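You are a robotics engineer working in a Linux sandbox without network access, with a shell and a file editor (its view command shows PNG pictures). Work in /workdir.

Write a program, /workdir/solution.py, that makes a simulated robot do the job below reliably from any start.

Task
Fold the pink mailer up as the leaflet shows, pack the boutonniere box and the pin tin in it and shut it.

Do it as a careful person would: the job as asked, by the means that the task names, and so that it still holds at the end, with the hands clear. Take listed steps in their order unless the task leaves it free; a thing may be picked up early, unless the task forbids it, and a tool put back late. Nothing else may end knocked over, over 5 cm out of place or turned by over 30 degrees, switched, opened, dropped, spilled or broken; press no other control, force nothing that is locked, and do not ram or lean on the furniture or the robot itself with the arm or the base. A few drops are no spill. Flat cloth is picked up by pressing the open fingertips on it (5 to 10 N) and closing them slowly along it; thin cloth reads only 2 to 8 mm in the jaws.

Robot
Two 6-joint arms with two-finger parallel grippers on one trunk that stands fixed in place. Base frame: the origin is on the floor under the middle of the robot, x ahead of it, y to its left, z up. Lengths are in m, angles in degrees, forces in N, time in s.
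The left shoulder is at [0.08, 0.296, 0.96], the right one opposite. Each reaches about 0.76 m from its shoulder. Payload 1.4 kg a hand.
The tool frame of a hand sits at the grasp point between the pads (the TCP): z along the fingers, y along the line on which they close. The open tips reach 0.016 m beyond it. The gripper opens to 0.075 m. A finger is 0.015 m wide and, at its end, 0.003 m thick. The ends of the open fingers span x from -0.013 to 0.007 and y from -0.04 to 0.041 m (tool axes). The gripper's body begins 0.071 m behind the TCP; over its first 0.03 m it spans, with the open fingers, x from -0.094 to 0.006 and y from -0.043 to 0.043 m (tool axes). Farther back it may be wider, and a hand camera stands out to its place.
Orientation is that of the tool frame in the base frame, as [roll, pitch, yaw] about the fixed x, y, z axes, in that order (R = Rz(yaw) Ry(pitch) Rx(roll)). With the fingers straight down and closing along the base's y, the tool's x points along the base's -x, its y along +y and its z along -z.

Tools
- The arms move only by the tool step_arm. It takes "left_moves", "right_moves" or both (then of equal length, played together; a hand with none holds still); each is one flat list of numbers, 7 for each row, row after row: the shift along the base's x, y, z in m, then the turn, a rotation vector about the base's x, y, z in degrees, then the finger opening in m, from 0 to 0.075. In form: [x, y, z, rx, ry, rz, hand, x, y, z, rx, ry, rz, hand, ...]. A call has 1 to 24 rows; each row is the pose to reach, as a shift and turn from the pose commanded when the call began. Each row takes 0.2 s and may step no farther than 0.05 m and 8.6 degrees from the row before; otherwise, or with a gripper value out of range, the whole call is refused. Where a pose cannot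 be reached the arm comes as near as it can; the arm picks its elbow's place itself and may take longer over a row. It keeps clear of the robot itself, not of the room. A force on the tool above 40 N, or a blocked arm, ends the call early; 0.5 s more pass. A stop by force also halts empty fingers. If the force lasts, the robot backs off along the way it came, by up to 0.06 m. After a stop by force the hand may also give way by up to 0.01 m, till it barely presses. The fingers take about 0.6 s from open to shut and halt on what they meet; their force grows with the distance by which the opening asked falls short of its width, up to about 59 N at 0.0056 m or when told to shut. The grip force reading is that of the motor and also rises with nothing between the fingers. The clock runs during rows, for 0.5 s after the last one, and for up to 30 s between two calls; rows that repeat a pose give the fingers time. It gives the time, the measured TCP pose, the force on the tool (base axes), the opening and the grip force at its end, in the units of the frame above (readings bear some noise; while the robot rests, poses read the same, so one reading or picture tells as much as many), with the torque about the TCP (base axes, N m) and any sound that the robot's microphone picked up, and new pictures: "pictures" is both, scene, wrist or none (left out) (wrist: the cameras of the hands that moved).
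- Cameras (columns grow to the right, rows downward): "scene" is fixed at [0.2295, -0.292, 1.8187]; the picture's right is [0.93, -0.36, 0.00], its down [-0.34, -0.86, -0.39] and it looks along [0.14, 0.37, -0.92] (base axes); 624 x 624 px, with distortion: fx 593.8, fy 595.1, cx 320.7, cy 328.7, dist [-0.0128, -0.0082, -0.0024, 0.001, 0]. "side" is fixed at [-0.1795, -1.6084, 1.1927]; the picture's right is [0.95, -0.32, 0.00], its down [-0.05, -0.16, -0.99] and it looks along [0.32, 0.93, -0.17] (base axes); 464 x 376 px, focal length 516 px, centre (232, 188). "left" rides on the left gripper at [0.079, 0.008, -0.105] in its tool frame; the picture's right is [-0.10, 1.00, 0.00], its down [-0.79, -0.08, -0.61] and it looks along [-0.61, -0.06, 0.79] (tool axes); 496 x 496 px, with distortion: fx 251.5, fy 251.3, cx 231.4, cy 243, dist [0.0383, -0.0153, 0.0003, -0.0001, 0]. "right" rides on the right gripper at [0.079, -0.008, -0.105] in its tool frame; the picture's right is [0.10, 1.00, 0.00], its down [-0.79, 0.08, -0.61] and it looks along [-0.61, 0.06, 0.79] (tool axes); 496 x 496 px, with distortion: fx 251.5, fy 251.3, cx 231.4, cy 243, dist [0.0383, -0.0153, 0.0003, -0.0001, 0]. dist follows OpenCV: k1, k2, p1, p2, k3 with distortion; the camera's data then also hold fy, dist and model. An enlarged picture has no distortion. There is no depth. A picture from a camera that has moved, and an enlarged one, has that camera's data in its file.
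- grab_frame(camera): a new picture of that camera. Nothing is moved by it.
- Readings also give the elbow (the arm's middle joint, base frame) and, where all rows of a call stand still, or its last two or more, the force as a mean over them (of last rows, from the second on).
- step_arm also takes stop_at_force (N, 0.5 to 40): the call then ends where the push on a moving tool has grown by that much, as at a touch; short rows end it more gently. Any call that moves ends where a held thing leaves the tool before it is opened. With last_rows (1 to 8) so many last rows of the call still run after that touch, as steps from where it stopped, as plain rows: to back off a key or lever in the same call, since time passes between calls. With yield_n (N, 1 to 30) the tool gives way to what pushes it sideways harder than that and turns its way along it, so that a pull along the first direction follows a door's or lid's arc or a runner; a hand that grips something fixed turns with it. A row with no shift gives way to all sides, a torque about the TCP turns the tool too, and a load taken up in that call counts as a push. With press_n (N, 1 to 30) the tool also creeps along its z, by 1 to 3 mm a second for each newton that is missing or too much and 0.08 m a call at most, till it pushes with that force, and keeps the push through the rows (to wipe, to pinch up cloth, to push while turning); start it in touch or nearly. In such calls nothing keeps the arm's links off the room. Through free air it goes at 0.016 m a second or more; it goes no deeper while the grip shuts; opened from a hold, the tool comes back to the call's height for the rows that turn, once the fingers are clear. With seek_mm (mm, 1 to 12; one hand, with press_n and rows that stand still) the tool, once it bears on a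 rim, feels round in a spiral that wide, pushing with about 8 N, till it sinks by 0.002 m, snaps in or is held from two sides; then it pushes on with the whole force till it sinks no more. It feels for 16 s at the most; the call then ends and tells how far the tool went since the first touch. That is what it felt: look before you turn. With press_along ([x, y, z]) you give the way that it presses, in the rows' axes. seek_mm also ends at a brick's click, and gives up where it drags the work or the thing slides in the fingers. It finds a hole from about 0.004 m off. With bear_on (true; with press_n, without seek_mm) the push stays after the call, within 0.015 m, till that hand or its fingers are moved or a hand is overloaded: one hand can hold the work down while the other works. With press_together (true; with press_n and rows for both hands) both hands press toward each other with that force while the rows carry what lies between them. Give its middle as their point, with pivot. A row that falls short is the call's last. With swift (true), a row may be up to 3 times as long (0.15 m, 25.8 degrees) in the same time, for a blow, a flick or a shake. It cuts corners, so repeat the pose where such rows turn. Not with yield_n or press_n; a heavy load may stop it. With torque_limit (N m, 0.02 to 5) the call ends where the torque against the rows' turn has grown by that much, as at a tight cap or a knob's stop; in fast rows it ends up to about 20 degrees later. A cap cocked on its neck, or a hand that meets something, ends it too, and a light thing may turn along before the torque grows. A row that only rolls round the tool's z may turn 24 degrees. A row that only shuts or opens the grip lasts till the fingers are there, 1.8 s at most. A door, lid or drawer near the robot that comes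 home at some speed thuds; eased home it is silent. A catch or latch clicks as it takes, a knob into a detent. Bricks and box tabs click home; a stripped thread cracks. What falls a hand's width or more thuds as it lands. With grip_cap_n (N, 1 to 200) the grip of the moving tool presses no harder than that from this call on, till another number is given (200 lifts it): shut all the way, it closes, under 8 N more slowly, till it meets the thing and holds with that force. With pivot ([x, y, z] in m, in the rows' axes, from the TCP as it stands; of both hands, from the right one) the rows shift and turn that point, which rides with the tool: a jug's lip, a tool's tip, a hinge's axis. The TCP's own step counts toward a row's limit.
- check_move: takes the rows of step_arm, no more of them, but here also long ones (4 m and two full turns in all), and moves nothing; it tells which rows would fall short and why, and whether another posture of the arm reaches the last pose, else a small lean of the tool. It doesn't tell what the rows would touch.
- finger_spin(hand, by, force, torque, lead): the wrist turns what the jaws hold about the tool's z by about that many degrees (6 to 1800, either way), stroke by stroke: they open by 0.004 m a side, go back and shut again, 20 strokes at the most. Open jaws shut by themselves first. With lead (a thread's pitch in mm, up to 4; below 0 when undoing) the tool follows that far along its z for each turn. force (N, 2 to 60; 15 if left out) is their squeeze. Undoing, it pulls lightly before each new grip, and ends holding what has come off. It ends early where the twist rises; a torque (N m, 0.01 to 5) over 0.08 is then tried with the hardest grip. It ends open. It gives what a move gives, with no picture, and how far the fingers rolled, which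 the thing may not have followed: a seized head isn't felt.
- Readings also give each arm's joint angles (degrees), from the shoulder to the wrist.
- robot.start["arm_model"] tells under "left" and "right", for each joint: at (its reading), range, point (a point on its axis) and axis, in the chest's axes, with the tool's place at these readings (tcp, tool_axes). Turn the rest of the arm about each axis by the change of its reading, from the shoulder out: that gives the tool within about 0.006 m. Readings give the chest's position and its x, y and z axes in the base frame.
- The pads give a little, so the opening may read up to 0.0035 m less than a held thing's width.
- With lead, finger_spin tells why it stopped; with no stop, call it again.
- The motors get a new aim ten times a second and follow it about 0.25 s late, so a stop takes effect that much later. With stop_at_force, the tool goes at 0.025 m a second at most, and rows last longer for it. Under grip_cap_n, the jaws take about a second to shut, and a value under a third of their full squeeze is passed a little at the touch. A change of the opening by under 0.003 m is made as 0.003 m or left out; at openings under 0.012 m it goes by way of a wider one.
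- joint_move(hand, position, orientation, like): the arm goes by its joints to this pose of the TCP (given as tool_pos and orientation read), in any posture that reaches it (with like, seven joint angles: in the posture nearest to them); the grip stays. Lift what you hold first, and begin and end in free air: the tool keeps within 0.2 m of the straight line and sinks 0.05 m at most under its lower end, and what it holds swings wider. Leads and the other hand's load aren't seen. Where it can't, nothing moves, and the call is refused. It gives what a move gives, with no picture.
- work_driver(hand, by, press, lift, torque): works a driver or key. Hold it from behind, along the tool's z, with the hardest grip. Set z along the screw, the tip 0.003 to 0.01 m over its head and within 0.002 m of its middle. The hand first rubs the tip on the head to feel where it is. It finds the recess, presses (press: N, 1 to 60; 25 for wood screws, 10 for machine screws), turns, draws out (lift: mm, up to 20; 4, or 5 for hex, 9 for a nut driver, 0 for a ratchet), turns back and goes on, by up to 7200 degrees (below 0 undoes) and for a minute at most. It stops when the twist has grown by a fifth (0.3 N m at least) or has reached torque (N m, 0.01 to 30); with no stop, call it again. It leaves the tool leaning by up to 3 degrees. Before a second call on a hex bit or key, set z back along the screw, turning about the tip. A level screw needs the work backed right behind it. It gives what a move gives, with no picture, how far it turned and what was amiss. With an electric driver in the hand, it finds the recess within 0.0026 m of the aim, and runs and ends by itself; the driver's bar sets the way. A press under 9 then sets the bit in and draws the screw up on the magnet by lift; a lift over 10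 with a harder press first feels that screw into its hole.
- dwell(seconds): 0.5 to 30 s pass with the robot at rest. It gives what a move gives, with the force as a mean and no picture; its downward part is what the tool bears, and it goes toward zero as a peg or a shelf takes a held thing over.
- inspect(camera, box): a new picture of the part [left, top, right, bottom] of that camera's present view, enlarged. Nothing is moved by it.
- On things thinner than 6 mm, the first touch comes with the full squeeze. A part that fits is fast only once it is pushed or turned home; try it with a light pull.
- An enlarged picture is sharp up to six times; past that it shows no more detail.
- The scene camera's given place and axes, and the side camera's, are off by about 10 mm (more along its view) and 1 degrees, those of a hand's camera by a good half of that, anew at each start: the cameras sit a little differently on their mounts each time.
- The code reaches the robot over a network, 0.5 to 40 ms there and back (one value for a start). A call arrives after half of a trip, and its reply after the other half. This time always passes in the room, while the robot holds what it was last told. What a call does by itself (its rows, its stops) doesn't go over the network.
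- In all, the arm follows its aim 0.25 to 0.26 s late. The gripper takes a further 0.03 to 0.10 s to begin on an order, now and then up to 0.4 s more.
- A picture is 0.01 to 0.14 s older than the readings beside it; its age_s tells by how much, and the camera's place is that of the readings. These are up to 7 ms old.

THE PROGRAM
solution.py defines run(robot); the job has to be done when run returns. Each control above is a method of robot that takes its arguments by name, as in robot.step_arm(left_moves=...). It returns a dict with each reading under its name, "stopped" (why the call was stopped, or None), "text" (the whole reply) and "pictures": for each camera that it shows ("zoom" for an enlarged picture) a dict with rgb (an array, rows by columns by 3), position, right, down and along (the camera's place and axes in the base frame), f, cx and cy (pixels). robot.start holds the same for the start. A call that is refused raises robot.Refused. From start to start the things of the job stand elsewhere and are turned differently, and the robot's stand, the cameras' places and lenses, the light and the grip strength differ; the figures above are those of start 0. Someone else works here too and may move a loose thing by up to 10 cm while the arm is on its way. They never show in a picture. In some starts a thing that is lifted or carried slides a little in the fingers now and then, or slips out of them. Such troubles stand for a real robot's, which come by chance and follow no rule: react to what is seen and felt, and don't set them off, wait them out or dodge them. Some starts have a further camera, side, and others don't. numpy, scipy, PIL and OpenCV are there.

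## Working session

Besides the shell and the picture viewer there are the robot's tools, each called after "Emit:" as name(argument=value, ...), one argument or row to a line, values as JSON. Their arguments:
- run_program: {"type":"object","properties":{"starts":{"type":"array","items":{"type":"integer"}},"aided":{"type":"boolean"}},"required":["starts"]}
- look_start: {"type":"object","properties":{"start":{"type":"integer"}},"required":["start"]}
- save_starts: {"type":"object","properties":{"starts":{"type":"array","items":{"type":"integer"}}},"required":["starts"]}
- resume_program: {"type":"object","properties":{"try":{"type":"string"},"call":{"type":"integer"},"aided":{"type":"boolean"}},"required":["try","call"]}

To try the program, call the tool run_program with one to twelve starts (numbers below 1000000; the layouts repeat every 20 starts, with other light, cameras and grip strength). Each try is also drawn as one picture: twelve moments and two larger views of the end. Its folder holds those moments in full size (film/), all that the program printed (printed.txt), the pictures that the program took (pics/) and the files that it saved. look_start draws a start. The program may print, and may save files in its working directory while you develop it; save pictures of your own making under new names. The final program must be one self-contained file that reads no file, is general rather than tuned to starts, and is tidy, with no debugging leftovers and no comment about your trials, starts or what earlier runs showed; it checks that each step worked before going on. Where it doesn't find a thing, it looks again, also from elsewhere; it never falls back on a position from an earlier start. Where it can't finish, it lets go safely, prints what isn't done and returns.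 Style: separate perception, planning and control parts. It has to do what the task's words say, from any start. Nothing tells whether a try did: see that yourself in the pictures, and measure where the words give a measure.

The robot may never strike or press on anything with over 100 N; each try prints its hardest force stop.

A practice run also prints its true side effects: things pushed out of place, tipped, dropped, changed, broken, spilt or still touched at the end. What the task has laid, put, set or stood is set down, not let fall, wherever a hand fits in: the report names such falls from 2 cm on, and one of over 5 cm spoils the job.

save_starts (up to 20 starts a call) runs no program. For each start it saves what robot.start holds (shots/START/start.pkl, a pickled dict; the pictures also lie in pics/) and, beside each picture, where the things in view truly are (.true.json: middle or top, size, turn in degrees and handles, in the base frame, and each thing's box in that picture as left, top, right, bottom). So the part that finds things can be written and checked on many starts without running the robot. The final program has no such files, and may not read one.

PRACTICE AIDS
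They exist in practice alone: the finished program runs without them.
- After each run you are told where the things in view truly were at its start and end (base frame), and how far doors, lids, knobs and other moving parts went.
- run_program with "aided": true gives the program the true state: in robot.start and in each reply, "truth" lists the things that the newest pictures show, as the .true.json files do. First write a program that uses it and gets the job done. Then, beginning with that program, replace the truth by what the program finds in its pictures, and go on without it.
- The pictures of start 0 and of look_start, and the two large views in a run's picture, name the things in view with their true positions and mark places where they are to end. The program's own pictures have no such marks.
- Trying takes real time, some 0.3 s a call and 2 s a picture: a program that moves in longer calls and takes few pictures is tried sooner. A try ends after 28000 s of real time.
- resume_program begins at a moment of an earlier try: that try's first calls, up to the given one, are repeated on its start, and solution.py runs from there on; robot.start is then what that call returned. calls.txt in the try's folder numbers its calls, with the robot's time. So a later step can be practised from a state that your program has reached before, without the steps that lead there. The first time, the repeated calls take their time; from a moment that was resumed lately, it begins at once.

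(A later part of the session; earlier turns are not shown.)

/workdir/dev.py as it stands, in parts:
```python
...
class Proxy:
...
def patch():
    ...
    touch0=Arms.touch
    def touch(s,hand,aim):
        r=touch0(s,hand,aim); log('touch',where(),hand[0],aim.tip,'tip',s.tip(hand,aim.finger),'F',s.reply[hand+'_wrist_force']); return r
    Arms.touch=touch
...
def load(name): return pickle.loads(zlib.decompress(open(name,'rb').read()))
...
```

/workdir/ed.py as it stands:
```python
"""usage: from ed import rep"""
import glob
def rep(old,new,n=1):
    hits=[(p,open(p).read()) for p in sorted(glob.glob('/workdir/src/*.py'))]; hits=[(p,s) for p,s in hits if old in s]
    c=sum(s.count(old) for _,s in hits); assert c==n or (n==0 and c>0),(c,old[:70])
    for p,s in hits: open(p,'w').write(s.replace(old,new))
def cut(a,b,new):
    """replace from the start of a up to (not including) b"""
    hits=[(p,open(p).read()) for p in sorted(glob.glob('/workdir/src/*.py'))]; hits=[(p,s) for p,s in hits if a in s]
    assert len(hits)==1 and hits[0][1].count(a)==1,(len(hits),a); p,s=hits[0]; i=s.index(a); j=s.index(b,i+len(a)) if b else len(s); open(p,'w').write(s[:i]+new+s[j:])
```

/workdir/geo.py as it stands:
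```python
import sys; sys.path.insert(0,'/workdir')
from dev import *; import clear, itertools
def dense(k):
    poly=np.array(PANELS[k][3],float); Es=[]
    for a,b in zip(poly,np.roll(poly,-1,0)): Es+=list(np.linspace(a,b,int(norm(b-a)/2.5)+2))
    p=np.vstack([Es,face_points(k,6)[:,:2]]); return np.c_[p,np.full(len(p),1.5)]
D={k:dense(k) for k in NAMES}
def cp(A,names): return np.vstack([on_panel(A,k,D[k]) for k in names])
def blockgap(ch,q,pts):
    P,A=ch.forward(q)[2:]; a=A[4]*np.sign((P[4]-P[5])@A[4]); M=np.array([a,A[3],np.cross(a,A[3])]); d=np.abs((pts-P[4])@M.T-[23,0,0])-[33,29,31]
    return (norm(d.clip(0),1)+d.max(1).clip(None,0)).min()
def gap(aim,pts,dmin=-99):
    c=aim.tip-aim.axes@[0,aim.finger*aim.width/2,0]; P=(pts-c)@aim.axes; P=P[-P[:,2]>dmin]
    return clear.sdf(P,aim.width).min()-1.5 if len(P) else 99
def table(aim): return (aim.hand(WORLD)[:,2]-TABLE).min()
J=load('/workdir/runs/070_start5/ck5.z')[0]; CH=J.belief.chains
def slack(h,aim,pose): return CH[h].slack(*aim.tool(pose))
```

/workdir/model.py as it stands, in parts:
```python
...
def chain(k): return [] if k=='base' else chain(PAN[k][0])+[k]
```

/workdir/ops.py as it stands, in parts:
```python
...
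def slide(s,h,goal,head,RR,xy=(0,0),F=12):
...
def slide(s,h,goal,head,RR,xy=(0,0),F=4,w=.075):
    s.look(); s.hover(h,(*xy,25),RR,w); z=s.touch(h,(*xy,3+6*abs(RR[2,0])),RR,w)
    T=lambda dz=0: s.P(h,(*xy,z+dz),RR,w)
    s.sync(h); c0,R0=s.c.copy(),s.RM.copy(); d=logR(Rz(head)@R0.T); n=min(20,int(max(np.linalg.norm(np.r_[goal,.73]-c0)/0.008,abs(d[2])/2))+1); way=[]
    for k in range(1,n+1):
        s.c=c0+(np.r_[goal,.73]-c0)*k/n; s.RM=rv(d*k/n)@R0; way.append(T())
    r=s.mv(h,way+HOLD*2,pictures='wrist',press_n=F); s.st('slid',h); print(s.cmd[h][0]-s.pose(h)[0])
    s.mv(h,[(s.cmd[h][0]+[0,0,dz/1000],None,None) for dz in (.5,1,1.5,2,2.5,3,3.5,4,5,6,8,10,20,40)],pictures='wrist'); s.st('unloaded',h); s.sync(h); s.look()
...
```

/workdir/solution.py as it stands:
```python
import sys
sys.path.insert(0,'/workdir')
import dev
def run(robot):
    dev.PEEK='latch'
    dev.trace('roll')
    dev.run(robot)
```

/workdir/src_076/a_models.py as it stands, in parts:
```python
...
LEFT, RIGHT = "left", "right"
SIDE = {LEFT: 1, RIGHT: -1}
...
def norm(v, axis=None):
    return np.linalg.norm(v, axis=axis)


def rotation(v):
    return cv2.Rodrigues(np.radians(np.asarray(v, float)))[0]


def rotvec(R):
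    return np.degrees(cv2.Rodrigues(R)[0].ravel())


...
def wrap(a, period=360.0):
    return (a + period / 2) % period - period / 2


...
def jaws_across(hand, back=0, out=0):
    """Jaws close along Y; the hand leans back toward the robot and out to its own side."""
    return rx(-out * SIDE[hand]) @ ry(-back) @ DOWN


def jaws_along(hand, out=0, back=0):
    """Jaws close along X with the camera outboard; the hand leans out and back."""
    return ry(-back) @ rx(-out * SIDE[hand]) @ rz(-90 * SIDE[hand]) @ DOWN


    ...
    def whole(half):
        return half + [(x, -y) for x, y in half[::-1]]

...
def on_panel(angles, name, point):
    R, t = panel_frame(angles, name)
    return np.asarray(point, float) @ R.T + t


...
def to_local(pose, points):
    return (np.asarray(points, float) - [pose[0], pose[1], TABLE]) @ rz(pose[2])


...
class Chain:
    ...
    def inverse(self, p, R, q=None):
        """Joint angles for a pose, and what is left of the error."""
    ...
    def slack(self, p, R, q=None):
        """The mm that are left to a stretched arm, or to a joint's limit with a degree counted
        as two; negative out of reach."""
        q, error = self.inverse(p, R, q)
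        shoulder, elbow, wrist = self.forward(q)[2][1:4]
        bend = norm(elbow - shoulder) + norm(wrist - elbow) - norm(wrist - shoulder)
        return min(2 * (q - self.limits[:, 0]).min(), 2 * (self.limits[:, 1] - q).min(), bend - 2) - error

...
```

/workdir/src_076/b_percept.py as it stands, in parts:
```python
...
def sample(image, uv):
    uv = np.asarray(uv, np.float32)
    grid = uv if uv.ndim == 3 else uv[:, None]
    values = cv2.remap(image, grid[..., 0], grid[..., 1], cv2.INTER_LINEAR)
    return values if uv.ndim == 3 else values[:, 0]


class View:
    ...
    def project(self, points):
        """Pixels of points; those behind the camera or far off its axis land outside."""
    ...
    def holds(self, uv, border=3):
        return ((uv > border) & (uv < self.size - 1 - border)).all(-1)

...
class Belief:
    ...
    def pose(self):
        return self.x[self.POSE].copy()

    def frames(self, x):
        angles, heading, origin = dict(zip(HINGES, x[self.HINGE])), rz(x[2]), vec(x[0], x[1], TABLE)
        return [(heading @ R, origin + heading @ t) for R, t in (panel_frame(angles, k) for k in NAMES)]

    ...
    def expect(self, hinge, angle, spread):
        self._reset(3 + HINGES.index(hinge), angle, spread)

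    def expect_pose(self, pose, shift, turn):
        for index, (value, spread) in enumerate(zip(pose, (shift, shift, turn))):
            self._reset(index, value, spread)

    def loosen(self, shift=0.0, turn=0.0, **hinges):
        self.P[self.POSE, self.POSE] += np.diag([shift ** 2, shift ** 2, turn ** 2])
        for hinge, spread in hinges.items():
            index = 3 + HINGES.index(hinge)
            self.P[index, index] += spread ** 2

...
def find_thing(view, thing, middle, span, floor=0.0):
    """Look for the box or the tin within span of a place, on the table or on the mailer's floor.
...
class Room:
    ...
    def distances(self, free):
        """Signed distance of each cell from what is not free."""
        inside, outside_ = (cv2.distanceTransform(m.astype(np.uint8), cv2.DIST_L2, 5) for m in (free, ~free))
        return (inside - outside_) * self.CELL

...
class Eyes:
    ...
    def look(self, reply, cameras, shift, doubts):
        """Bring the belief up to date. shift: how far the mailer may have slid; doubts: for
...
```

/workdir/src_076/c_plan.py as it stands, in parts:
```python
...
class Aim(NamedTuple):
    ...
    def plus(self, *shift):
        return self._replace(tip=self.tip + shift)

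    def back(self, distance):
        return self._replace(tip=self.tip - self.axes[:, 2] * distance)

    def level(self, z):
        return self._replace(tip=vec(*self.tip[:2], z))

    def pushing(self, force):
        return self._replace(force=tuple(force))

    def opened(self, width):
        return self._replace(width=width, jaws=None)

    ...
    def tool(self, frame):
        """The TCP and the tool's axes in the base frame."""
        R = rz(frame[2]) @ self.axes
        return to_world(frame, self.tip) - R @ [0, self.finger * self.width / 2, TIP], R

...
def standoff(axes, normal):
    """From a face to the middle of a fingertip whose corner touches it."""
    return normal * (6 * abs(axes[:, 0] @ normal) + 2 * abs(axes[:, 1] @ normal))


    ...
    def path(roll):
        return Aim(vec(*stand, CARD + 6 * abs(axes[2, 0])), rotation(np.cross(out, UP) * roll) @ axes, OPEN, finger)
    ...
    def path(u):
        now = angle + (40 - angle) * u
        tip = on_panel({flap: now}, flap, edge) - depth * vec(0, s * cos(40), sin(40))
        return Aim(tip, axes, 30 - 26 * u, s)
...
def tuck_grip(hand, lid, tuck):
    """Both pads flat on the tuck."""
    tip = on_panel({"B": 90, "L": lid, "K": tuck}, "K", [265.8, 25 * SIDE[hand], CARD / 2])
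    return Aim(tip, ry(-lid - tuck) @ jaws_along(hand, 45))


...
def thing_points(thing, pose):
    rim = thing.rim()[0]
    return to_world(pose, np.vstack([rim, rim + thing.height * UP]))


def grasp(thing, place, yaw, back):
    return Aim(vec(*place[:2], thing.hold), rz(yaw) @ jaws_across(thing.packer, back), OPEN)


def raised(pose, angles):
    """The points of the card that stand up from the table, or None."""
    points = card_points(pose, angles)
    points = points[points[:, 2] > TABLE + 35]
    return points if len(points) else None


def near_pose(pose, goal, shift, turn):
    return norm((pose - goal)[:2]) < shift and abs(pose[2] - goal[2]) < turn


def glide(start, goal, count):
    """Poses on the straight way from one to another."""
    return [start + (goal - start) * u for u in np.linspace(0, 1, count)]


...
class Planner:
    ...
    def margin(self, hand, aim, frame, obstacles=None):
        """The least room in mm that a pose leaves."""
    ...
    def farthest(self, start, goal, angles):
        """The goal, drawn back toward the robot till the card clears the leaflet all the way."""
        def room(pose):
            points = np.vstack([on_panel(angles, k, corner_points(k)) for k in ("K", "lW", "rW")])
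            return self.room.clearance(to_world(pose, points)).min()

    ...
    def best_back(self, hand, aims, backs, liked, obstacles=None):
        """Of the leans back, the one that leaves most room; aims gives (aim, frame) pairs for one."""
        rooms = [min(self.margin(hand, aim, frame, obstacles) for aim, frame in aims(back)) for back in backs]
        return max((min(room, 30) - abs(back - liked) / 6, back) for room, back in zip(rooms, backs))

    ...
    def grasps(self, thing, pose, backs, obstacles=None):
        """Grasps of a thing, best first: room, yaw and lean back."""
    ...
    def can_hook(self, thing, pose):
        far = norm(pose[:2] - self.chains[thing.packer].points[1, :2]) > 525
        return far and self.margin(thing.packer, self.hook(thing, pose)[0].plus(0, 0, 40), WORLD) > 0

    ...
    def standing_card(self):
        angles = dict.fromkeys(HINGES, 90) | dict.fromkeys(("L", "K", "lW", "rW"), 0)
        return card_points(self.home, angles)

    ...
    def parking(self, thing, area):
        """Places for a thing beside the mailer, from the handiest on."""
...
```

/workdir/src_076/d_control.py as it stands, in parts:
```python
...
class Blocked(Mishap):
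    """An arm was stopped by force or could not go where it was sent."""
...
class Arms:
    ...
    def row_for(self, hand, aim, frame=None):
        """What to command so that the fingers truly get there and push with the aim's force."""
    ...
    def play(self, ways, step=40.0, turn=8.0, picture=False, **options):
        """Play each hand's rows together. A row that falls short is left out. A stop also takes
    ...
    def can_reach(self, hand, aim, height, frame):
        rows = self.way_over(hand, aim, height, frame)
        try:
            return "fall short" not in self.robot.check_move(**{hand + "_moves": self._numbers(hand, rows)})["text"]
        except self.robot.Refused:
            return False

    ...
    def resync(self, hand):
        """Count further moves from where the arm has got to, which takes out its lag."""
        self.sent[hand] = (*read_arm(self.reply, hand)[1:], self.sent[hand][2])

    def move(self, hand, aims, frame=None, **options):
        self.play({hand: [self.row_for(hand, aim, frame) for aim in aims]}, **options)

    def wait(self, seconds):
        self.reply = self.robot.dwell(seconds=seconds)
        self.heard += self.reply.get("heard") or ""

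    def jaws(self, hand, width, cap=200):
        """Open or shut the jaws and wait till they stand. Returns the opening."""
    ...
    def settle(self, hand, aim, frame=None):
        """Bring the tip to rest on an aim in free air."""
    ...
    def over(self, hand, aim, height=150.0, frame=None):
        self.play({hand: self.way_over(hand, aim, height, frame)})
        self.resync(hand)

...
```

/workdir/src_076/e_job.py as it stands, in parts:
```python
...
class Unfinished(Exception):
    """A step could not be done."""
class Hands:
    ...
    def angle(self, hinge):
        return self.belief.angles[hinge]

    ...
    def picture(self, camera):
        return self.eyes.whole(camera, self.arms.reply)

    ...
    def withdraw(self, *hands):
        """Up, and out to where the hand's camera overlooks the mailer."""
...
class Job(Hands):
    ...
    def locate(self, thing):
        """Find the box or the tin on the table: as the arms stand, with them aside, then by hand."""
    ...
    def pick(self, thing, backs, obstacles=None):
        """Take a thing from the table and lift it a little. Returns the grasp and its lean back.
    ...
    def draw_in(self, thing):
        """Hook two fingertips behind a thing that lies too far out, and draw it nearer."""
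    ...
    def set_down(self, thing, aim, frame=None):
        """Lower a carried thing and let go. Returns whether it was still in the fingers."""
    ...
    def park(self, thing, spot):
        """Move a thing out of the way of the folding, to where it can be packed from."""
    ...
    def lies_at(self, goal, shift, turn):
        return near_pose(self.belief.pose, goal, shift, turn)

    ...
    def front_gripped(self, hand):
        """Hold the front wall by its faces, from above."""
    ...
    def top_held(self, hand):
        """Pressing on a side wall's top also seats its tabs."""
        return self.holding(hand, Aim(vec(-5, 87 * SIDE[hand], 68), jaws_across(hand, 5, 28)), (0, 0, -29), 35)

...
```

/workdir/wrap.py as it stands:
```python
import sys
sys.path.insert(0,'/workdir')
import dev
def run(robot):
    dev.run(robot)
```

```bash
cd /workdir; cat > e2.py <<'E'
from ed import rep,cut
# 1 latch
rep('''            if "click" in arms.heard:
                self.belief.expect(top, 80, 3)
                self.look(hand, **{outer: (90, 80, 94), inner: (99, 85, 110)})
            else:
                self.belief.expect(top, 45, 8)
                self.look(hand, **{outer: (52, 20, 94), inner: (65, 0, 134)})
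''','''            clicked = "click" in arms.heard
            if not clicked:
                self.belief.expect(top, 45, 8)
                self.look(hand, **{outer: (52, 20, 94), inner: (65, 0, 134)})
            if clicked or self.angle(outer) > 83:
                self.belief.expect(top, 80, 3)
                self.belief.loosen(L=2)
                self.look(hand, **{outer: (90, 80, 94), inner: (99, 85 if clicked else 60, 110)})
''')
rep('''        square = {outer: 90, "F": 90, "B": 89.5, hand[0] + "FE": 90, hand[0] + "BE": 90}
''','''        self.belief.expect("L", self.angle("L") + self.angle("B") - 89.5, 1.5)
        self.eyes.fixed.discard("L")
        square = {outer: 90, "F": 90, "B": 89.5, hand[0] + "FE": 90, hand[0] + "BE": 90}
''')
rep('''        self.recentre()
        self.eyes.fixed.discard("L")
''','''        self.recentre(LID_SHIFT)
''')
rep('''            if arms.jaws(hand, 2, 9) > 24:
                break
            if arms.width(hand) > 10.8:
                arms.jaws(hand, 2, 35)
                arms.jaws(hand, 15)
                arms.jaws(hand, 2, 9)
''','''            if arms.jaws(hand, 2, 9) > 32:
                break
            if arms.width(hand) > 10.8:
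                if arms.jaws(hand, 2, 35) > 10.8:
                    arms.jaws(hand, 2, 55)
                arms.jaws(hand, 15)
                arms.jaws(hand, 2, 9)
''')
# 4 support
rep('''        faces = np.vstack([self.faces[i] @ frames[i][0].T + frames[i][1] for i in panels])
''','''        faces = np.vstack([self.faces[i] @ frames[i][0].T + frames[i][1] for i in panels])
        ups = np.vstack([np.tile(frames[i][0][:, 2], (len(self.faces[i]), 1)) for i in panels])
''')
rep('''            uv = view.project(faces)
            uv = uv[view.holds(uv)]
            if len(uv):
                support -= 1.5 * (sample(view.pink, uv) + sample(view.robot, uv) < 0.35).sum()
''','''            uv, rays = view.project(faces), faces - view.position
            facing = np.interp(np.abs((rays * ups).sum(1)) / norm(rays, 1), [0.12, 0.35], [0, 1]) * view.holds(uv)
            if len(uv):
                support -= 1.5 * facing @ (sample(view.pink, uv) + sample(view.robot, uv) < 0.35)
''')
rep('''            arms.move(hand, [tuck_grip(hand, lid, tuck).opened(40).back(70)] * 2, step=15)
            arms.resync(hand)
''','''            clear = tuck_grip(hand, lid, tuck).opened(40).back(70)
            arms.move(hand, [clear], step=15)
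            arms.move(hand, [clear.plus(0, 60, 0)])
            self.withdraw(hand)
''')
rep('''            arms.move(hand, [path(0).plus(0, 0, 55)])
            arms.resync(hand)
            arms.move(hand, [path(0).plus(0, 0, 20)], step=15)
''','''            above = path(0).plus(0, 0, 24)
            arms.move(hand, [above.plus(-20, 150, 8), above.plus(0, 0, 8)])
            arms.resync(hand)
            arms.move(hand, [above], step=15)
''')
rep('''[self.whole("scene", reply), *(view for view in views if view.hand)]''','''[self.whole("scene", reply), *views]''')
# 5 nearer pose
rep('''LID_PLACE = 370.0  # how far out the mailer lies while its lid is raised
''','''LID_PLACE = 370.0  # how far out the mailer lies while its lid is raised
LID_SHIFT = (-27, 0, 2)  # from the mailer's usual pose to that in which its lid is shut
''')
cut('''    def recentre(self):''','''    # ---- Ears and side walls''','''    def slide(self, goal, shift, turn):
        """Slide the mailer by its front wall to a pose, if it is so far off that."""
        for _ in range(2):
            if self.lies_at(goal, shift, turn):
                break
            hand, front = LEFT if self.belief.pose[1] > goal[1] + 40 else RIGHT, self.angle("F")
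            with self.front_gripped(hand) as aim:
                way = glide(self.belief.pose, goal, 4)
                self.arms.play({hand: [self.arms.row_for(hand, aim.plus(0, 0, 2), pose) for pose in way]}, 10, 3)
                self.belief.expect_pose(goal, 8, 4)
            self.look(*SIDE, **{} if "F" in self.eyes.fixed else {"F": (front + 3, front - 10, 100)})

    def recentre(self, offset=WORLD, shift=18, turn=6):
        self.slide(self.planner.farthest(self.belief.pose, self.planner.home + offset, self.belief.angles), shift, turn)

''')
rep('''        self.recentre()
        with self.top_held(hand):
            arms.wait(1)
''','''        if self.angle("L") < 20:
            self.recentre(LID_SHIFT, 10, 3.5)
            with self.top_held(hand):
                arms.wait(1)
''')
rep('''        for _ in range(tries):
            if good():
                return
            try:
''','''        start = self.belief.pose
        for _ in range(tries):
            if good():
                return
            if self.holder and not near_pose(self.belief.pose, start, 20, 8):
                raise Blocked("the mailer has slid from under the hand")
            try:
''')
# 3 aloft
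rep('''        """The row for a place above an aim, turned toward an easy posture as far as the wrist needs."""
        p, R, width = self.row_for(hand, aim.level(max(height, aim.tip[2])), frame)
        spin = rotvec(jaws_along(hand, 20, 25) @ R.T)
        turned = (rotation(spin * u) @ R for u in np.linspace(0, 1, 8))
        return p, next((axes for axes in turned if self.belief.chains[hand].slack(p, axes) > 6), R), width
''','''        """The row for a place above an aim, turned toward an easy posture and drawn toward the
        shoulder as far as the arm needs."""
        chain, (p, R, width) = self.belief.chains[hand], self.row_for(hand, aim.level(max(height, aim.tip[2])), frame)
        spin, away = rotvec(jaws_along(hand, 20, 25) @ R.T), chain.away(p)
        rows = ((p - away * d, rotation(spin * u) @ R, width) for d in (0, 25, 50) for u in np.linspace(0, 1, 8))
        return next((row for row in rows if chain.slack(*row[:2]) > 6), (p, R, width))
''')
E
python3 e2.py; sed -n 222,290p src/a_models.py
```

```text
        model = start["arm_model"][hand]
        chest = vec(*start["chest position"]) * 1000
        self.rest = np.array(model["at"])[self.MOVING]
        self.limits = np.array(model["range"])[self.MOVING]
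        self.points = np.array(model["point"])[self.MOVING] * 1000 + chest
        axes = np.array(model["axis"])[self.MOVING]
        self.axes = axes / norm(axes, 1)[:, None]
        self.tcp = np.array(model["tcp"]) * 1000 + chest
        self.tool = rotation(rotvec(np.array(model["tool_axes"], float).T))

    def forward(self, q):
        """The tool's place and axes, and each joint's point and axis."""
        R, t, points, axes = np.eye(3), np.zeros(3), [], []
        for point, axis, angle in zip(self.points, self.axes, q - self.rest):
            points.append(R @ point + t)
            axes.append(R @ axis)
            step = rotation(axis * angle)
            R, t = R @ step, t + R @ (point - step @ point)
        return R @ self.tcp + t, R @ self.tool, np.array(points), np.array(axes)

    def inverse(self, p, R, q=None):
        """Joint angles for a pose, and what is left of the error."""
        if q is None:
            reach = p - self.points[1]
            q = vec(-np.degrees(np.arctan2(reach[1], reach[0])), 50, 70, 60, 90, 0)
        for _ in range(40):
            here, axes_here, points, axes = self.forward(q)
            error = np.r_[p - here, 200 * np.radians(rotvec(R @ axes_here.T))]
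            if norm(error) < 0.2:
                break
            J = np.vstack([np.cross(axes, here - points).T, 200 * axes.T])
            step = np.degrees(np.linalg.solve(J.T @ J + 10 * np.eye(6), J.T @ error))
            q = np.clip(q + step * min(1, 20 / np.abs(step).max()), *self.limits.T)
        return q, norm(error)

    def slack(self, p, R, q=None):
        """The mm that are left to a stretched arm, or to a joint's limit with a degree counted
        as two; negative out of reach."""
        q, error = self.inverse(p, R, q)
        shoulder, elbow, wrist = self.forward(q)[2][1:4]
        bend = norm(elbow - shoulder) + norm(wrist - elbow) - norm(wrist - shoulder)
        return min(2 * (q - self.limits[:, 0]).min(), 2 * (self.limits[:, 1] - q).min(), bend - 2) - error

    def housing(self, q):
        """Points on the motor housing that stands out ahead of the wrist."""
        points, axes = self.forward(q)[2:]
        ahead = axes[4] * np.sign((points[4] - points[5]) @ axes[4])
        return points[4] + self.HOUSING @ [ahead, axes[3], np.cross(ahead, axes[3])]

    def weight(self, q):
        """Gravity's torque on each joint in N m."""
        p, R, points, axes = self.forward(q)
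        centres = np.vstack([(points[1:4] + points[2:5]) / 2, points[5], p + R @ [-40, 0, -100]])
        levers = np.cross(centres[None] - points[:, None], -9.8e-3 * UP)
        borne = np.arange(5)[None] >= np.arange(6)[:, None] - 1
        return np.einsum("jk,jkc,jc->j", borne * self.MASSES, levers, axes)

    def shifted(self, q, change, p, R):
        """The pose p, R as it moves when the joints change."""
        p0, R0 = self.forward(q)[:2]
        p1, R1 = self.forward(q + change)[:2]
        return p + p1 - p0, R1 @ R0.T @ R

    def give(self, q, point, force):
        """How far the soft joints must be aimed past q to push with a force at a point."""
        points, axes = self.forward(q)[2:]
        return np.degrees(np.cross(axes, point - points) @ force / 1000 / self.STIFFNESS)
```

```bash
cd /workdir; cat > e2.py <<'E'
from ed import rep,cut
cut('''    def slide(self, goal, shift, turn):''','''    # ---- Ears and side walls''','''    def recentre(self, offset=WORLD, shift=18, turn=6):
        """Slide the mailer by its front wall to its usual pose, or one beside that, if it is so far off."""
        goal = self.planner.farthest(self.belief.pose, self.planner.home + offset, self.belief.angles)
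        for _ in range(2):
            if self.lies_at(goal, shift, turn):
                break
            hand, front = LEFT if self.belief.pose[1] > goal[1] + 40 else RIGHT, self.angle("F")
            with self.front_gripped(hand) as aim:
                way = glide(self.belief.pose, goal, 4)
                self.arms.play({hand: [self.arms.row_for(hand, aim.plus(0, 0, 2), pose) for pose in way]}, 10, 3)
                self.belief.expect_pose(goal, 8, 4)
            self.look(*SIDE, **{} if "F" in self.eyes.fixed else {"F": (front + 3, front - 10, 100)})

''')
rep('''    def housing(self, q):''','''    def away(self, p):
        """The level direction from the shoulder to a point."""
        way = np.r_[p[:2] - self.points[1, :2], 0]
        return way / norm(way)

    def housing(self, q):''')
rep('''            rooms.append(norm(points[:, None] - obstacles[None], 2).min() - 12)
''','''            gap = norm(points[:, None] - obstacles[None], 2).min() - 12
            rooms.append(min(gap, 8 * gap))
''')
rep('''for up in (0, 70))''','''for up in (0, 35, 70))''')
cut('''    def can_hook(self, thing, pose):''','''    def standing_card(self):''','''    def can_hook(self, thing, pose, obstacles):
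        far = norm(pose[:2] - self.chains[thing.packer].points[1, :2]) > 525
        return far and self.margin(thing.packer, self.hook(thing, pose)[0].plus(0, 0, 40), WORLD, obstacles) > 0

    def hook(self, thing, pose):
        """Fingertips behind a thing, and where they draw it to."""
        away = self.chains[thing.packer].away(pose)
        yaw = np.degrees(np.arctan2(away[1], away[0]))
        yaw += 0 if thing.round else wrap(pose[2] - yaw, 90)
        depth = to_local((*pose[:2], yaw), thing_points(thing, pose))[:, 0].max()
        hook = Aim(vec(*pose[:2], 11) + rz(yaw)[:, 0] * (depth + 30), rz(yaw) @ jaws_across(thing.packer, 40), 32)
        return hook, hook.plus(*away * -75)

    def way_for(self, thing, pose):
        """How far the mailer must go aside for the hand that takes a thing close to it."""
        s = SIDE[thing.packer]
        return vec(0, -s * np.clip(215 - s * (pose[1] - self.home[1]), 0, 100), 0)

''')
rep('''    def parking(self, thing, area):
        """Places for a thing beside the mailer, from the handiest on."""
''','''    def parking(self, thing, area=None):
        """Places for a thing beside the mailer and outside an area, from the handiest on."""
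''')
rep('''        s, support = SIDE[thing.packer], self.room.distances(self.room.bare)
''','''        s, support = SIDE[thing.packer], self.room.distances(self.room.bare)
        area = support if area is None else area
''')
rep('''class Hands:
''','''class OutOfReach(Unfinished):
    """No grasp of a thing is to be had where it lies."""


class Hands:
''')
rep('''    def pick(self, thing, backs, obstacles=None):''','''    def pick(self, thing, backs):''')
rep('''            place = self.places[thing]
            choices = [choice for choice in self.planner.grasps(thing, place, backs, obstacles)[:5] if choice[0] > -25]
            if not (choices and choices[0][0] > 12) and self.planner.can_hook(thing, place):
                self.draw_in(thing)
                continue
            reached = (c for c in choices if arms.can_reach(hand, grasp(thing, place, *c[1:]), 175, WORLD))
            choice = next(reached, choices[0] if choices else None)
            if choice is None:
                raise Unfinished(f"the {thing.name} is out of reach")
            _, yaw, back = choice
''','''            place, card = self.places[thing], raised(self.belief.pose, self.belief.angles)
            choices = [choice for choice in self.planner.grasps(thing, place, backs, card)[:5] if choice[0] > least]
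            if not (choices and choices[0][0] > 12) and self.planner.can_hook(thing, place, card):
                self.draw_in(thing)
                continue
            if not choices:
                self.withdraw(hand)
                raise OutOfReach(f"the {thing.name} is out of reach")
            reached = (c for c in choices if arms.can_reach(hand, grasp(thing, place, *c[1:]), 175, WORLD))
            _, yaw, back = next(reached, choices[0])
''')
rep('''    def pick(self, thing, backs):
        """Take a thing from the table and lift it a little. Returns the grasp and its lean back.
        Where''','''    def pick(self, thing, backs, least=-25):
        """Take a thing from the table, with one of some leans back that leaves the least room
        asked for, and lift it a little. Returns the grasp and its lean back.
        Where''')
rep('''(-25, 0, 20, 35) if self.planner.grasps''','''(-25, 0, 20, 35, 45) if self.planner.grasps''')
rep('''found.append((min(room, 35) - abs(yaw) / 30 - abs(back - 20) / 30, yaw, back))''','''found.append((min(room, 35 if back <= 35 else 12) - abs(yaw) / 30 - abs(back - 20) / 30, yaw, back))''')
rep('''        for _ in range(3):
            self.recentre()
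            aim, _ = self.pick(thing, [35], self.planner.standing_card())
''','''        for attempt in range(5):
            place = self.places[thing]
            self.recentre(self.planner.way_for(thing, place))
            try:
                aim, _ = self.pick(thing, [35], -6 if attempt < 3 else -25)
            except OutOfReach:
                if norm(self.places[thing][:2] - place[:2]) < 20:
                    self.park(thing, next(self.planner.parking(thing), place))
                continue
''')
E
python3 e2.py; cat > t_g.py <<'E'
from geo import *
J=load('/workdir/runs/076_start20/ck9.z')[0]; P=J.planner; print(P.home)
def marg(h,a,pose):
    p,R=a.tool(pose); ch=CH[h]; q=ch.inverse(p,R)[0]; pts=np.vstack([a.hand(pose),ch.housing(q)])
    trunk=norm(np.c_[pts[:,0]-150,np.abs(pts[:,2]-850)-22].clip(0),1).min()
    return int(min(ch.slack(p,R,q),trunk-26))
A={'B':90,'L':0,'F':90}
for y in (-110,-60,0,45,100,145):
    pose=vec(425,y,0)
    print(y,[[marg(t.packer,Aim(vec(*t.berth,15+z),jaws_across(t.packer,35),50),pose) for z in (0,80)] for t in (BOX,TIN)],[[marg(k,Aim(on_panel(A,'F',[-97,30*s,1.5]),jaws_along(k,35),30).plus(0,0,z),pose) for z in (0,50)] for k,s in SIDE.items()], P.farthest(P.home,pose,J.belief.angles))
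card=raised(J.belief.pose,J.belief.angles); print(J.belief.pose)
for t,s in ((BOX,-1),(TIN,1)):
  print(t.name,next(P.parking(t)))
  for y in (135,165,195,215,235,300):
    print(y,[(int(P.grasps(t,vec(x,J.belief.pose[1]+s*y,0),[35],card)[0][0]),int(P.grasps(t,vec(x,J.belief.pose[1]+s*y,0),[-25,0,20,35,45],card)[0][0]),int(P.can_hook(t,vec(x,J.belief.pose[1]+s*y,0),card))) for x in (450,500,550,600,650,690,720,750)])
E
python3 t_g.py
```

```text
[425. -10.   0.]
-110 [[80, 80], [77, 66]] [[125, 115], [95, 95]] [ 425. -110.    0.]
-60 [[80, 80], [77, 77]] [[124, 124], [106, 113]] [425. -60.   0.]
0 [[80, 80], [77, 77]] [[118, 118], [118, 118]] [425.   0.   0.]
45 [[80, 80], [77, 77]] [[109, 114], [122, 122]] [425.  45.   0.]
100 [[80, 72], [77, 77]] [[99, 99], [127, 121]] [425. 100.   0.]
145 [[47, 35], [77, 77]] [[81, 81], [101, 92]] [425. 145.   0.]
[436.   -2.7  -2.7]
boutonniere box [ 552. -223.    0.]
135 [(-81, -74, 0), (-78, -67, 0), (-51, 6, 0), (-17, -17, 1), (-9, -9, 0), (-22, 3, 0), (-45, -45, 0), (-72, -56, 0)]
165 [(-58, 0, 0), (-67, -38, 0), (-54, 8, 0), (2, 4, 1), (1, 2, 0), (-11, 3, 0), (-37, -26, 0), (-60, -58, 0)]
195 [(-84, -11, 0), (-56, -33, 0), (5, 16, 0), (28, 28, 1), (28, 28, 0), (-3, 3, 0), (-28, -28, 0), (-60, -60, 0)]
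215 [(6, 11, 0), (6, 7, 0), (15, 26, 0), (34, 34, 1), (34, 34, 0), (-1, 3, 0), (-28, -28, 0), (-52, -52, 0)]
235 [(25, 28, 0), (25, 25, 0), (31, 35, 0), (34, 34, 1), (34, 34, 0), (1, 3, 0), (-24, -24, 0), (-49, -34, 0)]
300 [(34, 35, 0), (34, 35, 0), (34, 35, 0), (34, 34, 0), (34, 34, 0), (5, 11, 0), (-18, 11, 0), (-46, -10, 0)]
pin tin [552. 227.   0.]
135 [(-43, 7, 0), (-27, -2, 0), (-48, 4, 0), (9, 9, 1), (22, 22, 0), (-11, 2, 0), (-36, -20, 0), (-64, -47, 0)]
165 [(18, 21, 0), (2, 9, 0), (0, 17, 0), (21, 21, 1), (29, 29, 1), (-15, 6, 0), (-30, -9, 0), (-58, -36, 0)]
195 [(33, 33, 0), (22, 22, 0), (14, 20, 0), (33, 33, 1), (34, 34, 1), (-1, 11, 0), (-25, -5, 0), (-52, -35, 0)]
215 [(33, 33, 0), (31, 31, 0), (20, 30, 0), (34, 34, 1), (34, 34, 1), (1, 11, 0), (-21, -5, 0), (-49, -34, 0)]
235 [(34, 34, 0), (32, 33, 0), (33, 34, 0), (34, 34, 0), (34, 34, 1), (4, 11, 0), (-19, 2, 0), (-47, -16, 0)]
300 [(34, 35, 0), (34, 35, 0), (34, 35, 0), (34, 34, 0), (34, 34, 1), (8, 11, 0), (-15, 11, 0), (-43, -14, 0)]
```

```bash
cd /workdir; cat > e2.py <<'E'
from ed import rep,cut
cut('''    def can_hook(self, thing, pose, obstacles):''','''    def way_for(self, thing, pose):''','''    def drawing(self, thing, pose, obstacles):
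        """Fingertips on top of a thing and the way to draw it in; None unless it lies far out."""
        def at(back):
            axes = rz(np.degrees(np.arctan2(away[1], away[0]))) @ jaws_across(hand, back)
            return Aim(top + standoff(axes, UP), axes, 12)

        hand, along = thing.packer, rz(pose[2])[:, 0]
        away = self.chains[hand].away(pose)
        top = vec(*pose[:2], thing.height) - along * (along @ away) * (thing.length - thing.width) / 2
        room, back = self.best_back(hand, lambda back: [(at(back).plus(0, 0, up), WORLD) for up in (0, 30)],
                                    (20, 30, 40, 48), 30, obstacles)
        far = norm(pose[:2] - self.chains[hand].points[1, :2]) > 525
        return (at(back), -75 * away) if far and room > -15 else None

''')
rep('''found.append((min(room, 35 if back <= 35 else 12) - abs(yaw)''','''found.append((min(room, 35) - abs(yaw)''')
rep('''(-25, 0, 20, 35, 45) if self.planner.grasps''','''(-25, 0, 20, 35) if self.planner.grasps''')
rep('''            if not (choices and choices[0][0] > 12) and self.planner.can_hook(thing, place, card):
                self.draw_in(thing)
                continue
''','''            drawing = None if choices and choices[0][0] > 12 else self.planner.drawing(thing, place, card)
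            if drawing and draws < 2:
                self.draw_in(thing, *drawing)
                draws += 1
                continue
''')
rep('''        hand, arms, checked = thing.packer, self.arms, False
        for _ in range(5):''','''        hand, arms, checked, draws = thing.packer, self.arms, False, 0
        for _ in range(7):''')
cut('''    def draw_in(self, thing):''','''    def set_down(''','''    def draw_in(self, thing, aim, way):
        """Press the fingertips on a thing that lies too far out, and draw it nearer."""
        hand, arms = thing.packer, self.arms
        arms.over(hand, aim.plus(0, 0, 30), 120, WORLD)
        arms.move(hand, [aim.plus(0, 0, 30)] * 2, WORLD)
        view, place = self.picture(hand), self.places[thing]
        seen = find_thing(view, thing, place[:2], (50, 50))
        off = vec(0, 0, 0) if seen is None else vec(*(seen - place)[:2], 0)
        aim = arms.touch(hand, aim.plus(*off), WORLD)
        pressed = aim.pushing((0, 0, -8))
        arms.move(hand, [pressed, pressed.plus(*way), aim.plus(*way * 0.9), aim.plus(*way * 0.9 + 35 * UP)], WORLD, step=8)
        self.withdraw(hand)
        self.look()
        self.locate(thing)

''')
rep('''    def touch(self, hand, aim):
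        """Feel down for the surface that is expected at an aim; returns the aim on it."""
        self.settle(hand, aim.plus(0, 0, 9))
        self.move(hand, [aim.plus(0, 0, 5)], step=4)
''','''    def touch(self, hand, aim, frame=None):
        """Feel down for the surface that is expected at an aim; returns the aim on it."""
        self.settle(hand, aim.plus(0, 0, 9), frame)
        self.move(hand, [aim.plus(0, 0, 5)], frame, step=4)
''')
rep('''            self.move(hand, [aim.plus(0, 0, drop)])
''','''            self.move(hand, [aim.plus(0, 0, drop)], frame)
''')
E
python3 e2.py; sed -i 's/def touch(s,hand,aim):/def touch(s,hand,aim,frame=None):/; s/r=touch0(s,hand,aim);/r=touch0(s,hand,aim,frame);/' dev.py; cat > t_g.py <<'E'
from geo import *
for run in ('076_start20/ck9','076_start39/ck1'):
  J=load(f'/workdir/runs/{run}.z')[0]; P=J.planner
  card=raised(J.belief.pose,J.belief.angles); print(J.belief.pose)
  for t,s in ((BOX,-1),(TIN,1)):
    print(t.name,next(P.parking(t)))
    for y in (165,215,235,300):
      print(y,[(int(P.grasps(t,vec(x,P.home[1]+s*y,0),[35],card)[0][0]),int(P.drawing(t,vec(x,P.home[1]+s*y,0),card) is not None)) for x in (550,600,650,690,720,750,770)])
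E
python3 t_g.py; cp wrap.py solution.py; cat mk.sh
```

```text
[436.   -2.7  -2.7]
boutonniere box [ 552. -223.    0.]
165 [(-52, 0), (8, 1), (7, 1), (-12, 1), (-35, 1), (-59, 0), (-79, 0)]
215 [(21, 0), (34, 1), (34, 1), (0, 1), (-28, 1), (-50, 1), (-69, 0)]
235 [(34, 0), (34, 0), (34, 1), (2, 1), (-21, 1), (-48, 1), (-67, 1)]
300 [(34, 0), (34, 0), (34, 1), (5, 1), (-18, 1), (-46, 1), (-64, 1)]
pin tin [552. 227.   0.]
165 [(-19, 0), (17, 1), (28, 1), (-5, 1), (-32, 1), (-59, 0), (-78, 0)]
215 [(13, 0), (34, 1), (34, 1), (0, 1), (-23, 1), (-50, 1), (-69, 0)]
235 [(31, 0), (34, 1), (34, 1), (3, 1), (-20, 1), (-47, 1), (-66, 0)]
300 [(34, 0), (34, 0), (34, 1), (8, 1), (-15, 1), (-43, 1), (-62, 1)]
[392.4 118.2 -32.6]
boutonniere box [ 552. -235.    0.]
165 [(34, 0), (34, 1), (28, 1), (-13, 1), (-35, 1), (-58, 1), (-76, 0)]
215 [(34, 0), (34, 1), (34, 1), (0, 1), (-23, 1), (-50, 1), (-69, 1)]
235 [(34, 0), (34, 1), (34, 1), (2, 1), (-20, 1), (-48, 1), (-67, 1)]
300 [(34, 0), (34, 0), (34, 1), (5, 1), (-18, 1), (-46, 1), (-64, 1)]
pin tin [552. 227.   0.]
165 [(34, 0), (34, 1), (31, 1), (-4, 1), (-29, 1), (-57, 0), (-75, 0)]
215 [(34, 0), (34, 1), (34, 1), (2, 1), (-20, 1), (-47, 0), (-66, 0)]
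235 [(34, 0), (34, 1), (34, 1), (5, 1), (-18, 1), (-45, 0), (-63, 0)]
300 [(34, 0), (34, 0), (34, 1), (10, 1), (-16, 1), (-44, 0), (-64, 0)]
#!/bin/bash
s=$1; shift
echo "$@" | tr ' ' '\n' | xargs -P 2 -I{} sh -c "OMP_NUM_THREADS=1 python3 mock.py $s {} > mk/{}.txt 2>&1"
for n in "$@"; do cat mk/$n.txt | grep -v '^  t \|blockcard:([-]\?[0-2],\|^  drag\|withdraw .card:(4' | sed -E 's/ +/ /g; s/np.float64//g; s/\. / /g; s/\.\]/]/g; s/^(# [0-9]+).*/\1/' | cut -c1-160; done
```

Emit:
run_program(
  starts=[20,21,26,33,39,22,27,28,32,34,36,37],
  aided=true,
)

```text
start 20: the program ran to its end; ended at 1482 s after 1016 calls; force stops 0; side effects: none; picture: runs/077_start20/film.png
truly, at the start (base frame, m): pink mailer middle [0.404, 0.147, 0.731], turned -116.0 degrees; boutonniere box middle [0.572, -0.164, 0.742], turned -158.0 degrees; pink mailer inside top [0.407, 0.146, 0.733], turned -116.0 degrees; pin tin middle [0.299, 0.377, 0.739], turned 121.0 degrees; short cream rose middle [0.296, 0.483, 0.808], turned -90.0 degrees; short cream rose middle [0.386, 0.483, 0.808], turned -90.0 degrees; pink mailer left front ear middle [0.373, 0.285, 0.731], turned to -0.0 degrees (shut 90.0, open 0.0); pink mailer front wall middle [0.324, 0.186, 0.731], turned to 0.0 degrees (shut 90.0, open 0.0); short red rose middle [0.296, 0.559, 0.808], turned -90.0 degrees; short red rose middle [0.386, 0.559, 0.808], turned -90.0 degrees; pink mailer left outer wall middle [0.456, 0.256, 0.731], turned to -0.0 degrees (shut 90.0, open 0.0); pink mailer left wall top middle [0.472, 0.289, 0.731], turned to 0.0 degrees (shut 90.0, open 0.0); pink mailer left inner wall middle [0.487, 0.32, 0.731], turned to 0.0 degrees (shut 90.0, open 0.0); rose rack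 middle [0.34, 0.522, 0.755], turned -90.0 degrees; pink mailer right front ear middle [0.277, 0.087, 0.731], turned to -0.0 degrees (shut 90.0, open 0.0); pink mailer left back ear middle [0.53, 0.208, 0.731], turned to 0.0 degrees (shut 90.0, open 0.0)
truly, at the end (base frame, m): pink mailer middle [0.41, -0.019, 0.731], turned -91.0 degrees; boutonniere box middle [0.414, -0.048, 0.745], turned -178.0 degrees; pink mailer inside top [0.414, -0.019, 0.733], turned -91.0 degrees; pin tin middle [0.408, 0.01, 0.742], turned 42.0 degrees; pink mailer left wall top middle [0.411, 0.067, 0.797], turned to 80.6 degrees (shut 90.0, open 0.0); pink mailer right wall top middle [0.409, -0.104, 0.797], turned to 80.6 degrees (shut 90.0, open 0.0); pink mailer left outer wall middle [0.411, 0.07, 0.764], turned to 89.6 degrees (shut 90.0, open 0.0); pink mailer right outer wall middle [0.409, -0.107, 0.764], turned to 89.7 degrees (shut 90.0, open 0.0); pink mailer right front ear middle [0.377, -0.103, 0.763], turned to 89.6 degrees (shut 90.0, open 0.0); pink mailer left front ear middle [0.379, 0.067, 0.763], turned to 89.5 degrees (shut 90.0, open 0.0); pink mailer left lid wing middle [0.411, 0.058, 0.771], turned to 91.3 degrees (shut 90.0, open 0.0); pink mailer right lid wing middle [0.41, -0.096, 0.771], turned to 90.1 degrees (shut 90.0, open 0.0); pink mailer left inner wall middle [0.411, 0.063, 0.766], turned to 98.7 degrees (shut 90.0, open 0.0); pink mailer right inner wall middle [0.409, -0.1, 0.766], turned to 98.6 degrees (shut 90.0, open 0.0); pink mailer left back ear middle [0.442, 0.066, 0.762], turned to 89.5 degrees (shut 90.0, open 0.0); pink mailer right back ear middle [0.44, -0.104, 0.762], turned to 89.6 degrees (shut 90.0, open 0.0)
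truly, parts that move: pink mailer left front ear turns from 90 (shut) to 0 (open) degrees: -0 at the start, -21 to 151.7 on the way, 89.5 at the end; pink mailer front wall turns from 90 (shut) to 0 (open) degrees: 0 at the start, 0 to 144 on the way, 89.3 at the end; pink mailer left outer wall turns from 90 (shut) to 0 (open) degrees: -0 at the start, -0.2 to 90.5 on the way, 89.6 at the end; pink mailer left wall top turns from 90 (shut) to 0 (open) degrees: 0 at the start, -1.6 to 98.8 on the way, 80.6 at the end; pink mailer left inner wall turns from 90 (shut) to 0 (open) degrees: 0 at the start, -0.1 to 110.4 on the way, 98.7 at the end; pink mailer right front ear turns from 90 (shut) to 0 (open) degrees: -0 at the start, -21 to 156.1 on the way, 89.6 at the end; pink mailer left back ear turns from 90 (shut) to 0 (open) degrees: 0 at the start, -59.1 to 156.2 on the way, 89.5 at the end; pink mailer back wall turns from 90 (shut) to 0 (open) degrees: -0 at the start, -0.1 to 145.5 on the way, 91.1 at the end
ok [398.1  -9.1   1.1] d[-11.9   9.5   1.7] F=89 B=90 L=88(90?) K=86(89?) lFE=90 lBE=90 lO=91 lT=80 lI=99 lW=93 rFE=90 rBE=90 rO=90 rT=80 rI=99 rW=90

start 21: the program ran to its end; ended at 1574 s after 1094 calls; force stops 0; side effects: none; picture: runs/077_start21/film.png
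truly, at the start (base frame, m): pink mailer middle [0.412, 0.027, 0.731], turned -53.0 degrees; boutonniere box middle [0.647, -0.196, 0.742], turned -101.0 degrees; pink mailer inside top [0.416, 0.03, 0.733], turned -53.0 degrees; pin tin middle [0.509, 0.418, 0.739], turned -42.0 degrees; pink mailer left inner wall middle [0.296, 0.18, 0.731], turned to 0.0 degrees (shut 90.0, open 0.0); pink mailer left wall top middle [0.317, 0.152, 0.731], turned to 0.0 degrees (shut 90.0, open 0.0); pink mailer left outer wall middle [0.339, 0.123, 0.731], turned to -0.0 degrees (shut 90.0, open 0.0); pink mailer left back ear middle [0.415, 0.168, 0.731], turned to 0.0 degrees (shut 90.0, open 0.0); pink mailer left lid wing middle [0.491, 0.215, 0.731], turned to 0.0 degrees (shut 90.0, open 0.0); pink mailer left front ear middle [0.276, 0.061, 0.731], turned to -0.0 degrees (shut 90.0, open 0.0); pink mailer back wall middle [0.483, 0.082, 0.731], turned to -0.0 degrees (shut 90.0, open 0.0); pink mailer lid middle [0.552, 0.135, 0.731], turned to -0.0 degrees (shut 90.0, open 0.0); short cream rose middle [0.386, 0.483, 0.808], turned -90.0 degrees; short cream rose middle [0.296, 0.483, 0.808], turned -90.0 degrees; pink mailer front wall middle [0.342, -0.027, 0.731], turned to 0.0 degrees (shut 90.0, open 0.0); pink mailer tuck flap middle [0.619, 0.186, 0.731], turned to -0.0 degrees (shut 90.0, open 0.0)
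truly, at the end (base frame, m): pink mailer middle [0.401, -0.011, 0.731], turned -90.0 degrees; boutonniere box middle [0.402, -0.041, 0.745], turned -179.0 degrees; pink mailer inside top [0.405, -0.011, 0.733], turned -90.0 degrees; pin tin middle [0.403, 0.017, 0.742], turned -121.0 degrees; pink mailer left wall top middle [0.401, 0.074, 0.797], turned to 81.0 degrees (shut 90.0, open 0.0); pink mailer right wall top middle [0.401, -0.096, 0.797], turned to 81.0 degrees (shut 90.0, open 0.0); pink mailer left outer wall middle [0.401, 0.078, 0.764], turned to 89.6 degrees (shut 90.0, open 0.0); pink mailer left front ear middle [0.37, 0.074, 0.763], turned to 89.5 degrees (shut 90.0, open 0.0); pink mailer left inner wall middle [0.401, 0.07, 0.766], turned to 98.3 degrees (shut 90.0, open 0.0); pink mailer left lid wing middle [0.403, 0.065, 0.77], turned to 92.6 degrees (shut 90.0, open 0.0); pink mailer right outer wall middle [0.401, -0.099, 0.764], turned to 89.7 degrees (shut 90.0, open 0.0); pink mailer right front ear middle [0.369, -0.096, 0.763], turned to 89.9 degrees (shut 90.0, open 0.0); pink mailer left back ear middle [0.432, 0.074, 0.762], turned to 89.5 degrees (shut 90.0, open 0.0); pink mailer right inner wall middle [0.401, -0.092, 0.766], turned to 98.3 degrees (shut 90.0, open 0.0); pink mailer right lid wing middle [0.402, -0.087, 0.77], turned to 93.0 degrees (shut 90.0, open 0.0); pink mailer right back ear middle [0.432, -0.096, 0.762], turned to 90.0 degrees (shut 90.0, open 0.0)
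truly, parts that move: pink mailer left inner wall turns from 90 (shut) to 0 (open) degrees: 0 at the start, -0.1 to 110.1 on the way, 98.3 at the end; pink mailer left wall top turns from 90 (shut) to 0 (open) degrees: 0 at the start, -1.1 to 99.4 on the way, 81 at the end; pink mailer left outer wall turns from 90 (shut) to 0 (open) degrees: -0 at the start, -0.2 to 90.6 on the way, 89.6 at the end; pink mailer left back ear turns from 90 (shut) to 0 (open) degrees: 0 at the start, -49.3 to 158.7 on the way, 89.5 at the end; pink mailer left lid wing turns from 90 (shut) to 0 (open) degrees: 0 at the start, -33.2 to 155.4 on the way, 92.6 at the end; pink mailer left front ear turns from 90 (shut) to 0 (open) degrees: -0 at the start, -22.1 to 152 on the way, 89.5 at the end; pink mailer back wall turns from 90 (shut) to 0 (open) degrees: -0 at the start, -0.1 to 145.3 on the way, 91.1 at the end; pink mailer lid turns from 90 (shut) to 0 (open) degrees: -0 at the start, -9.4 to 91.3 on the way, 91.2 at the end
ok [398.5  -8.3   0.3] d[-2.5  2.6  0.3] F=89 B=90 L=88(91?) K=88 lFE=90 lBE=90 lO=90 lT=80 lI=99 lW=94 rFE=90 rBE=90 rO=90 rT=80 rI=99 rW=94

start 26: the program ran to its end; ended at 1681 s after 1165 calls; force stops 1, the hardest at 40 N; side effects: none; picture: runs/077_start26/film.png
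truly, at the start (base frame, m): pink mailer middle [0.438, 0.139, 0.731], turned -57.0 degrees; boutonniere box middle [0.515, -0.135, 0.742], turned -9.0 degrees; pink mailer inside top [0.441, 0.141, 0.733], turned -57.0 degrees; pin tin middle [0.477, 0.454, 0.739], turned 141.0 degrees; pink mailer left wall top middle [0.352, 0.27, 0.731], turned to 0.0 degrees (shut 90.0, open 0.0); pink mailer left outer wall middle [0.371, 0.24, 0.731], turned to -0.0 degrees (shut 90.0, open 0.0); pink mailer left front ear middle [0.304, 0.183, 0.731], turned to -0.0 degrees (shut 90.0, open 0.0); pink mailer left inner wall middle [0.332, 0.299, 0.731], turned to 0.0 degrees (shut 90.0, open 0.0); pink mailer left back ear middle [0.451, 0.279, 0.731], turned to 0.0 degrees (shut 90.0, open 0.0); pink mailer front wall middle [0.364, 0.09, 0.731], turned to 0.0 degrees (shut 90.0, open 0.0); short cream rose middle [0.296, 0.483, 0.808], turned -90.0 degrees; short cream rose middle [0.386, 0.483, 0.808], turned -90.0 degrees; pink mailer back wall middle [0.512, 0.188, 0.731], turned to -0.0 degrees (shut 90.0, open 0.0); pink mailer left lid wing middle [0.53, 0.32, 0.731], turned to 0.0 degrees (shut 90.0, open 0.0); pink mailer right front ear middle [0.425, -0.001, 0.731], turned to -0.0 degrees (shut 90.0, open 0.0); pink mailer lid middle [0.585, 0.236, 0.731], turned to -0.0 degrees (shut 90.0, open 0.0)
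truly, at the end (base frame, m): pink mailer middle [0.401, -0.015, 0.731], turned -90.0 degrees; boutonniere box middle [0.404, -0.045, 0.745], turned 0.0 degrees; pink mailer inside top [0.405, -0.016, 0.733], turned -90.0 degrees; pin tin middle [0.404, 0.013, 0.742], turned 63.0 degrees; pink mailer right wall top middle [0.401, -0.101, 0.797], turned to 81.5 degrees (shut 90.0, open 0.0); pink mailer left wall top middle [0.402, 0.07, 0.797], turned to 80.5 degrees (shut 90.0, open 0.0); pink mailer right outer wall middle [0.401, -0.104, 0.764], turned to 89.6 degrees (shut 90.0, open 0.0); pink mailer left outer wall middle [0.402, 0.073, 0.764], turned to 89.6 degrees (shut 90.0, open 0.0); pink mailer right front ear middle [0.369, -0.1, 0.763], turned to 89.8 degrees (shut 90.0, open 0.0); pink mailer right inner wall middle [0.401, -0.097, 0.766], turned to 97.8 degrees (shut 90.0, open 0.0); pink mailer left front ear middle [0.37, 0.07, 0.763], turned to 89.5 degrees (shut 90.0, open 0.0); pink mailer right lid wing middle [0.402, -0.091, 0.77], turned to 93.2 degrees (shut 90.0, open 0.0); pink mailer left inner wall middle [0.402, 0.066, 0.766], turned to 98.8 degrees (shut 90.0, open 0.0); pink mailer left lid wing middle [0.403, 0.061, 0.77], turned to 92.3 degrees (shut 90.0, open 0.0); pink mailer right back ear middle [0.432, -0.101, 0.762], turned to 90.0 degrees (shut 90.0, open 0.0); pink mailer left back ear middle [0.433, 0.069, 0.762], turned to 89.5 degrees (shut 90.0, open 0.0)
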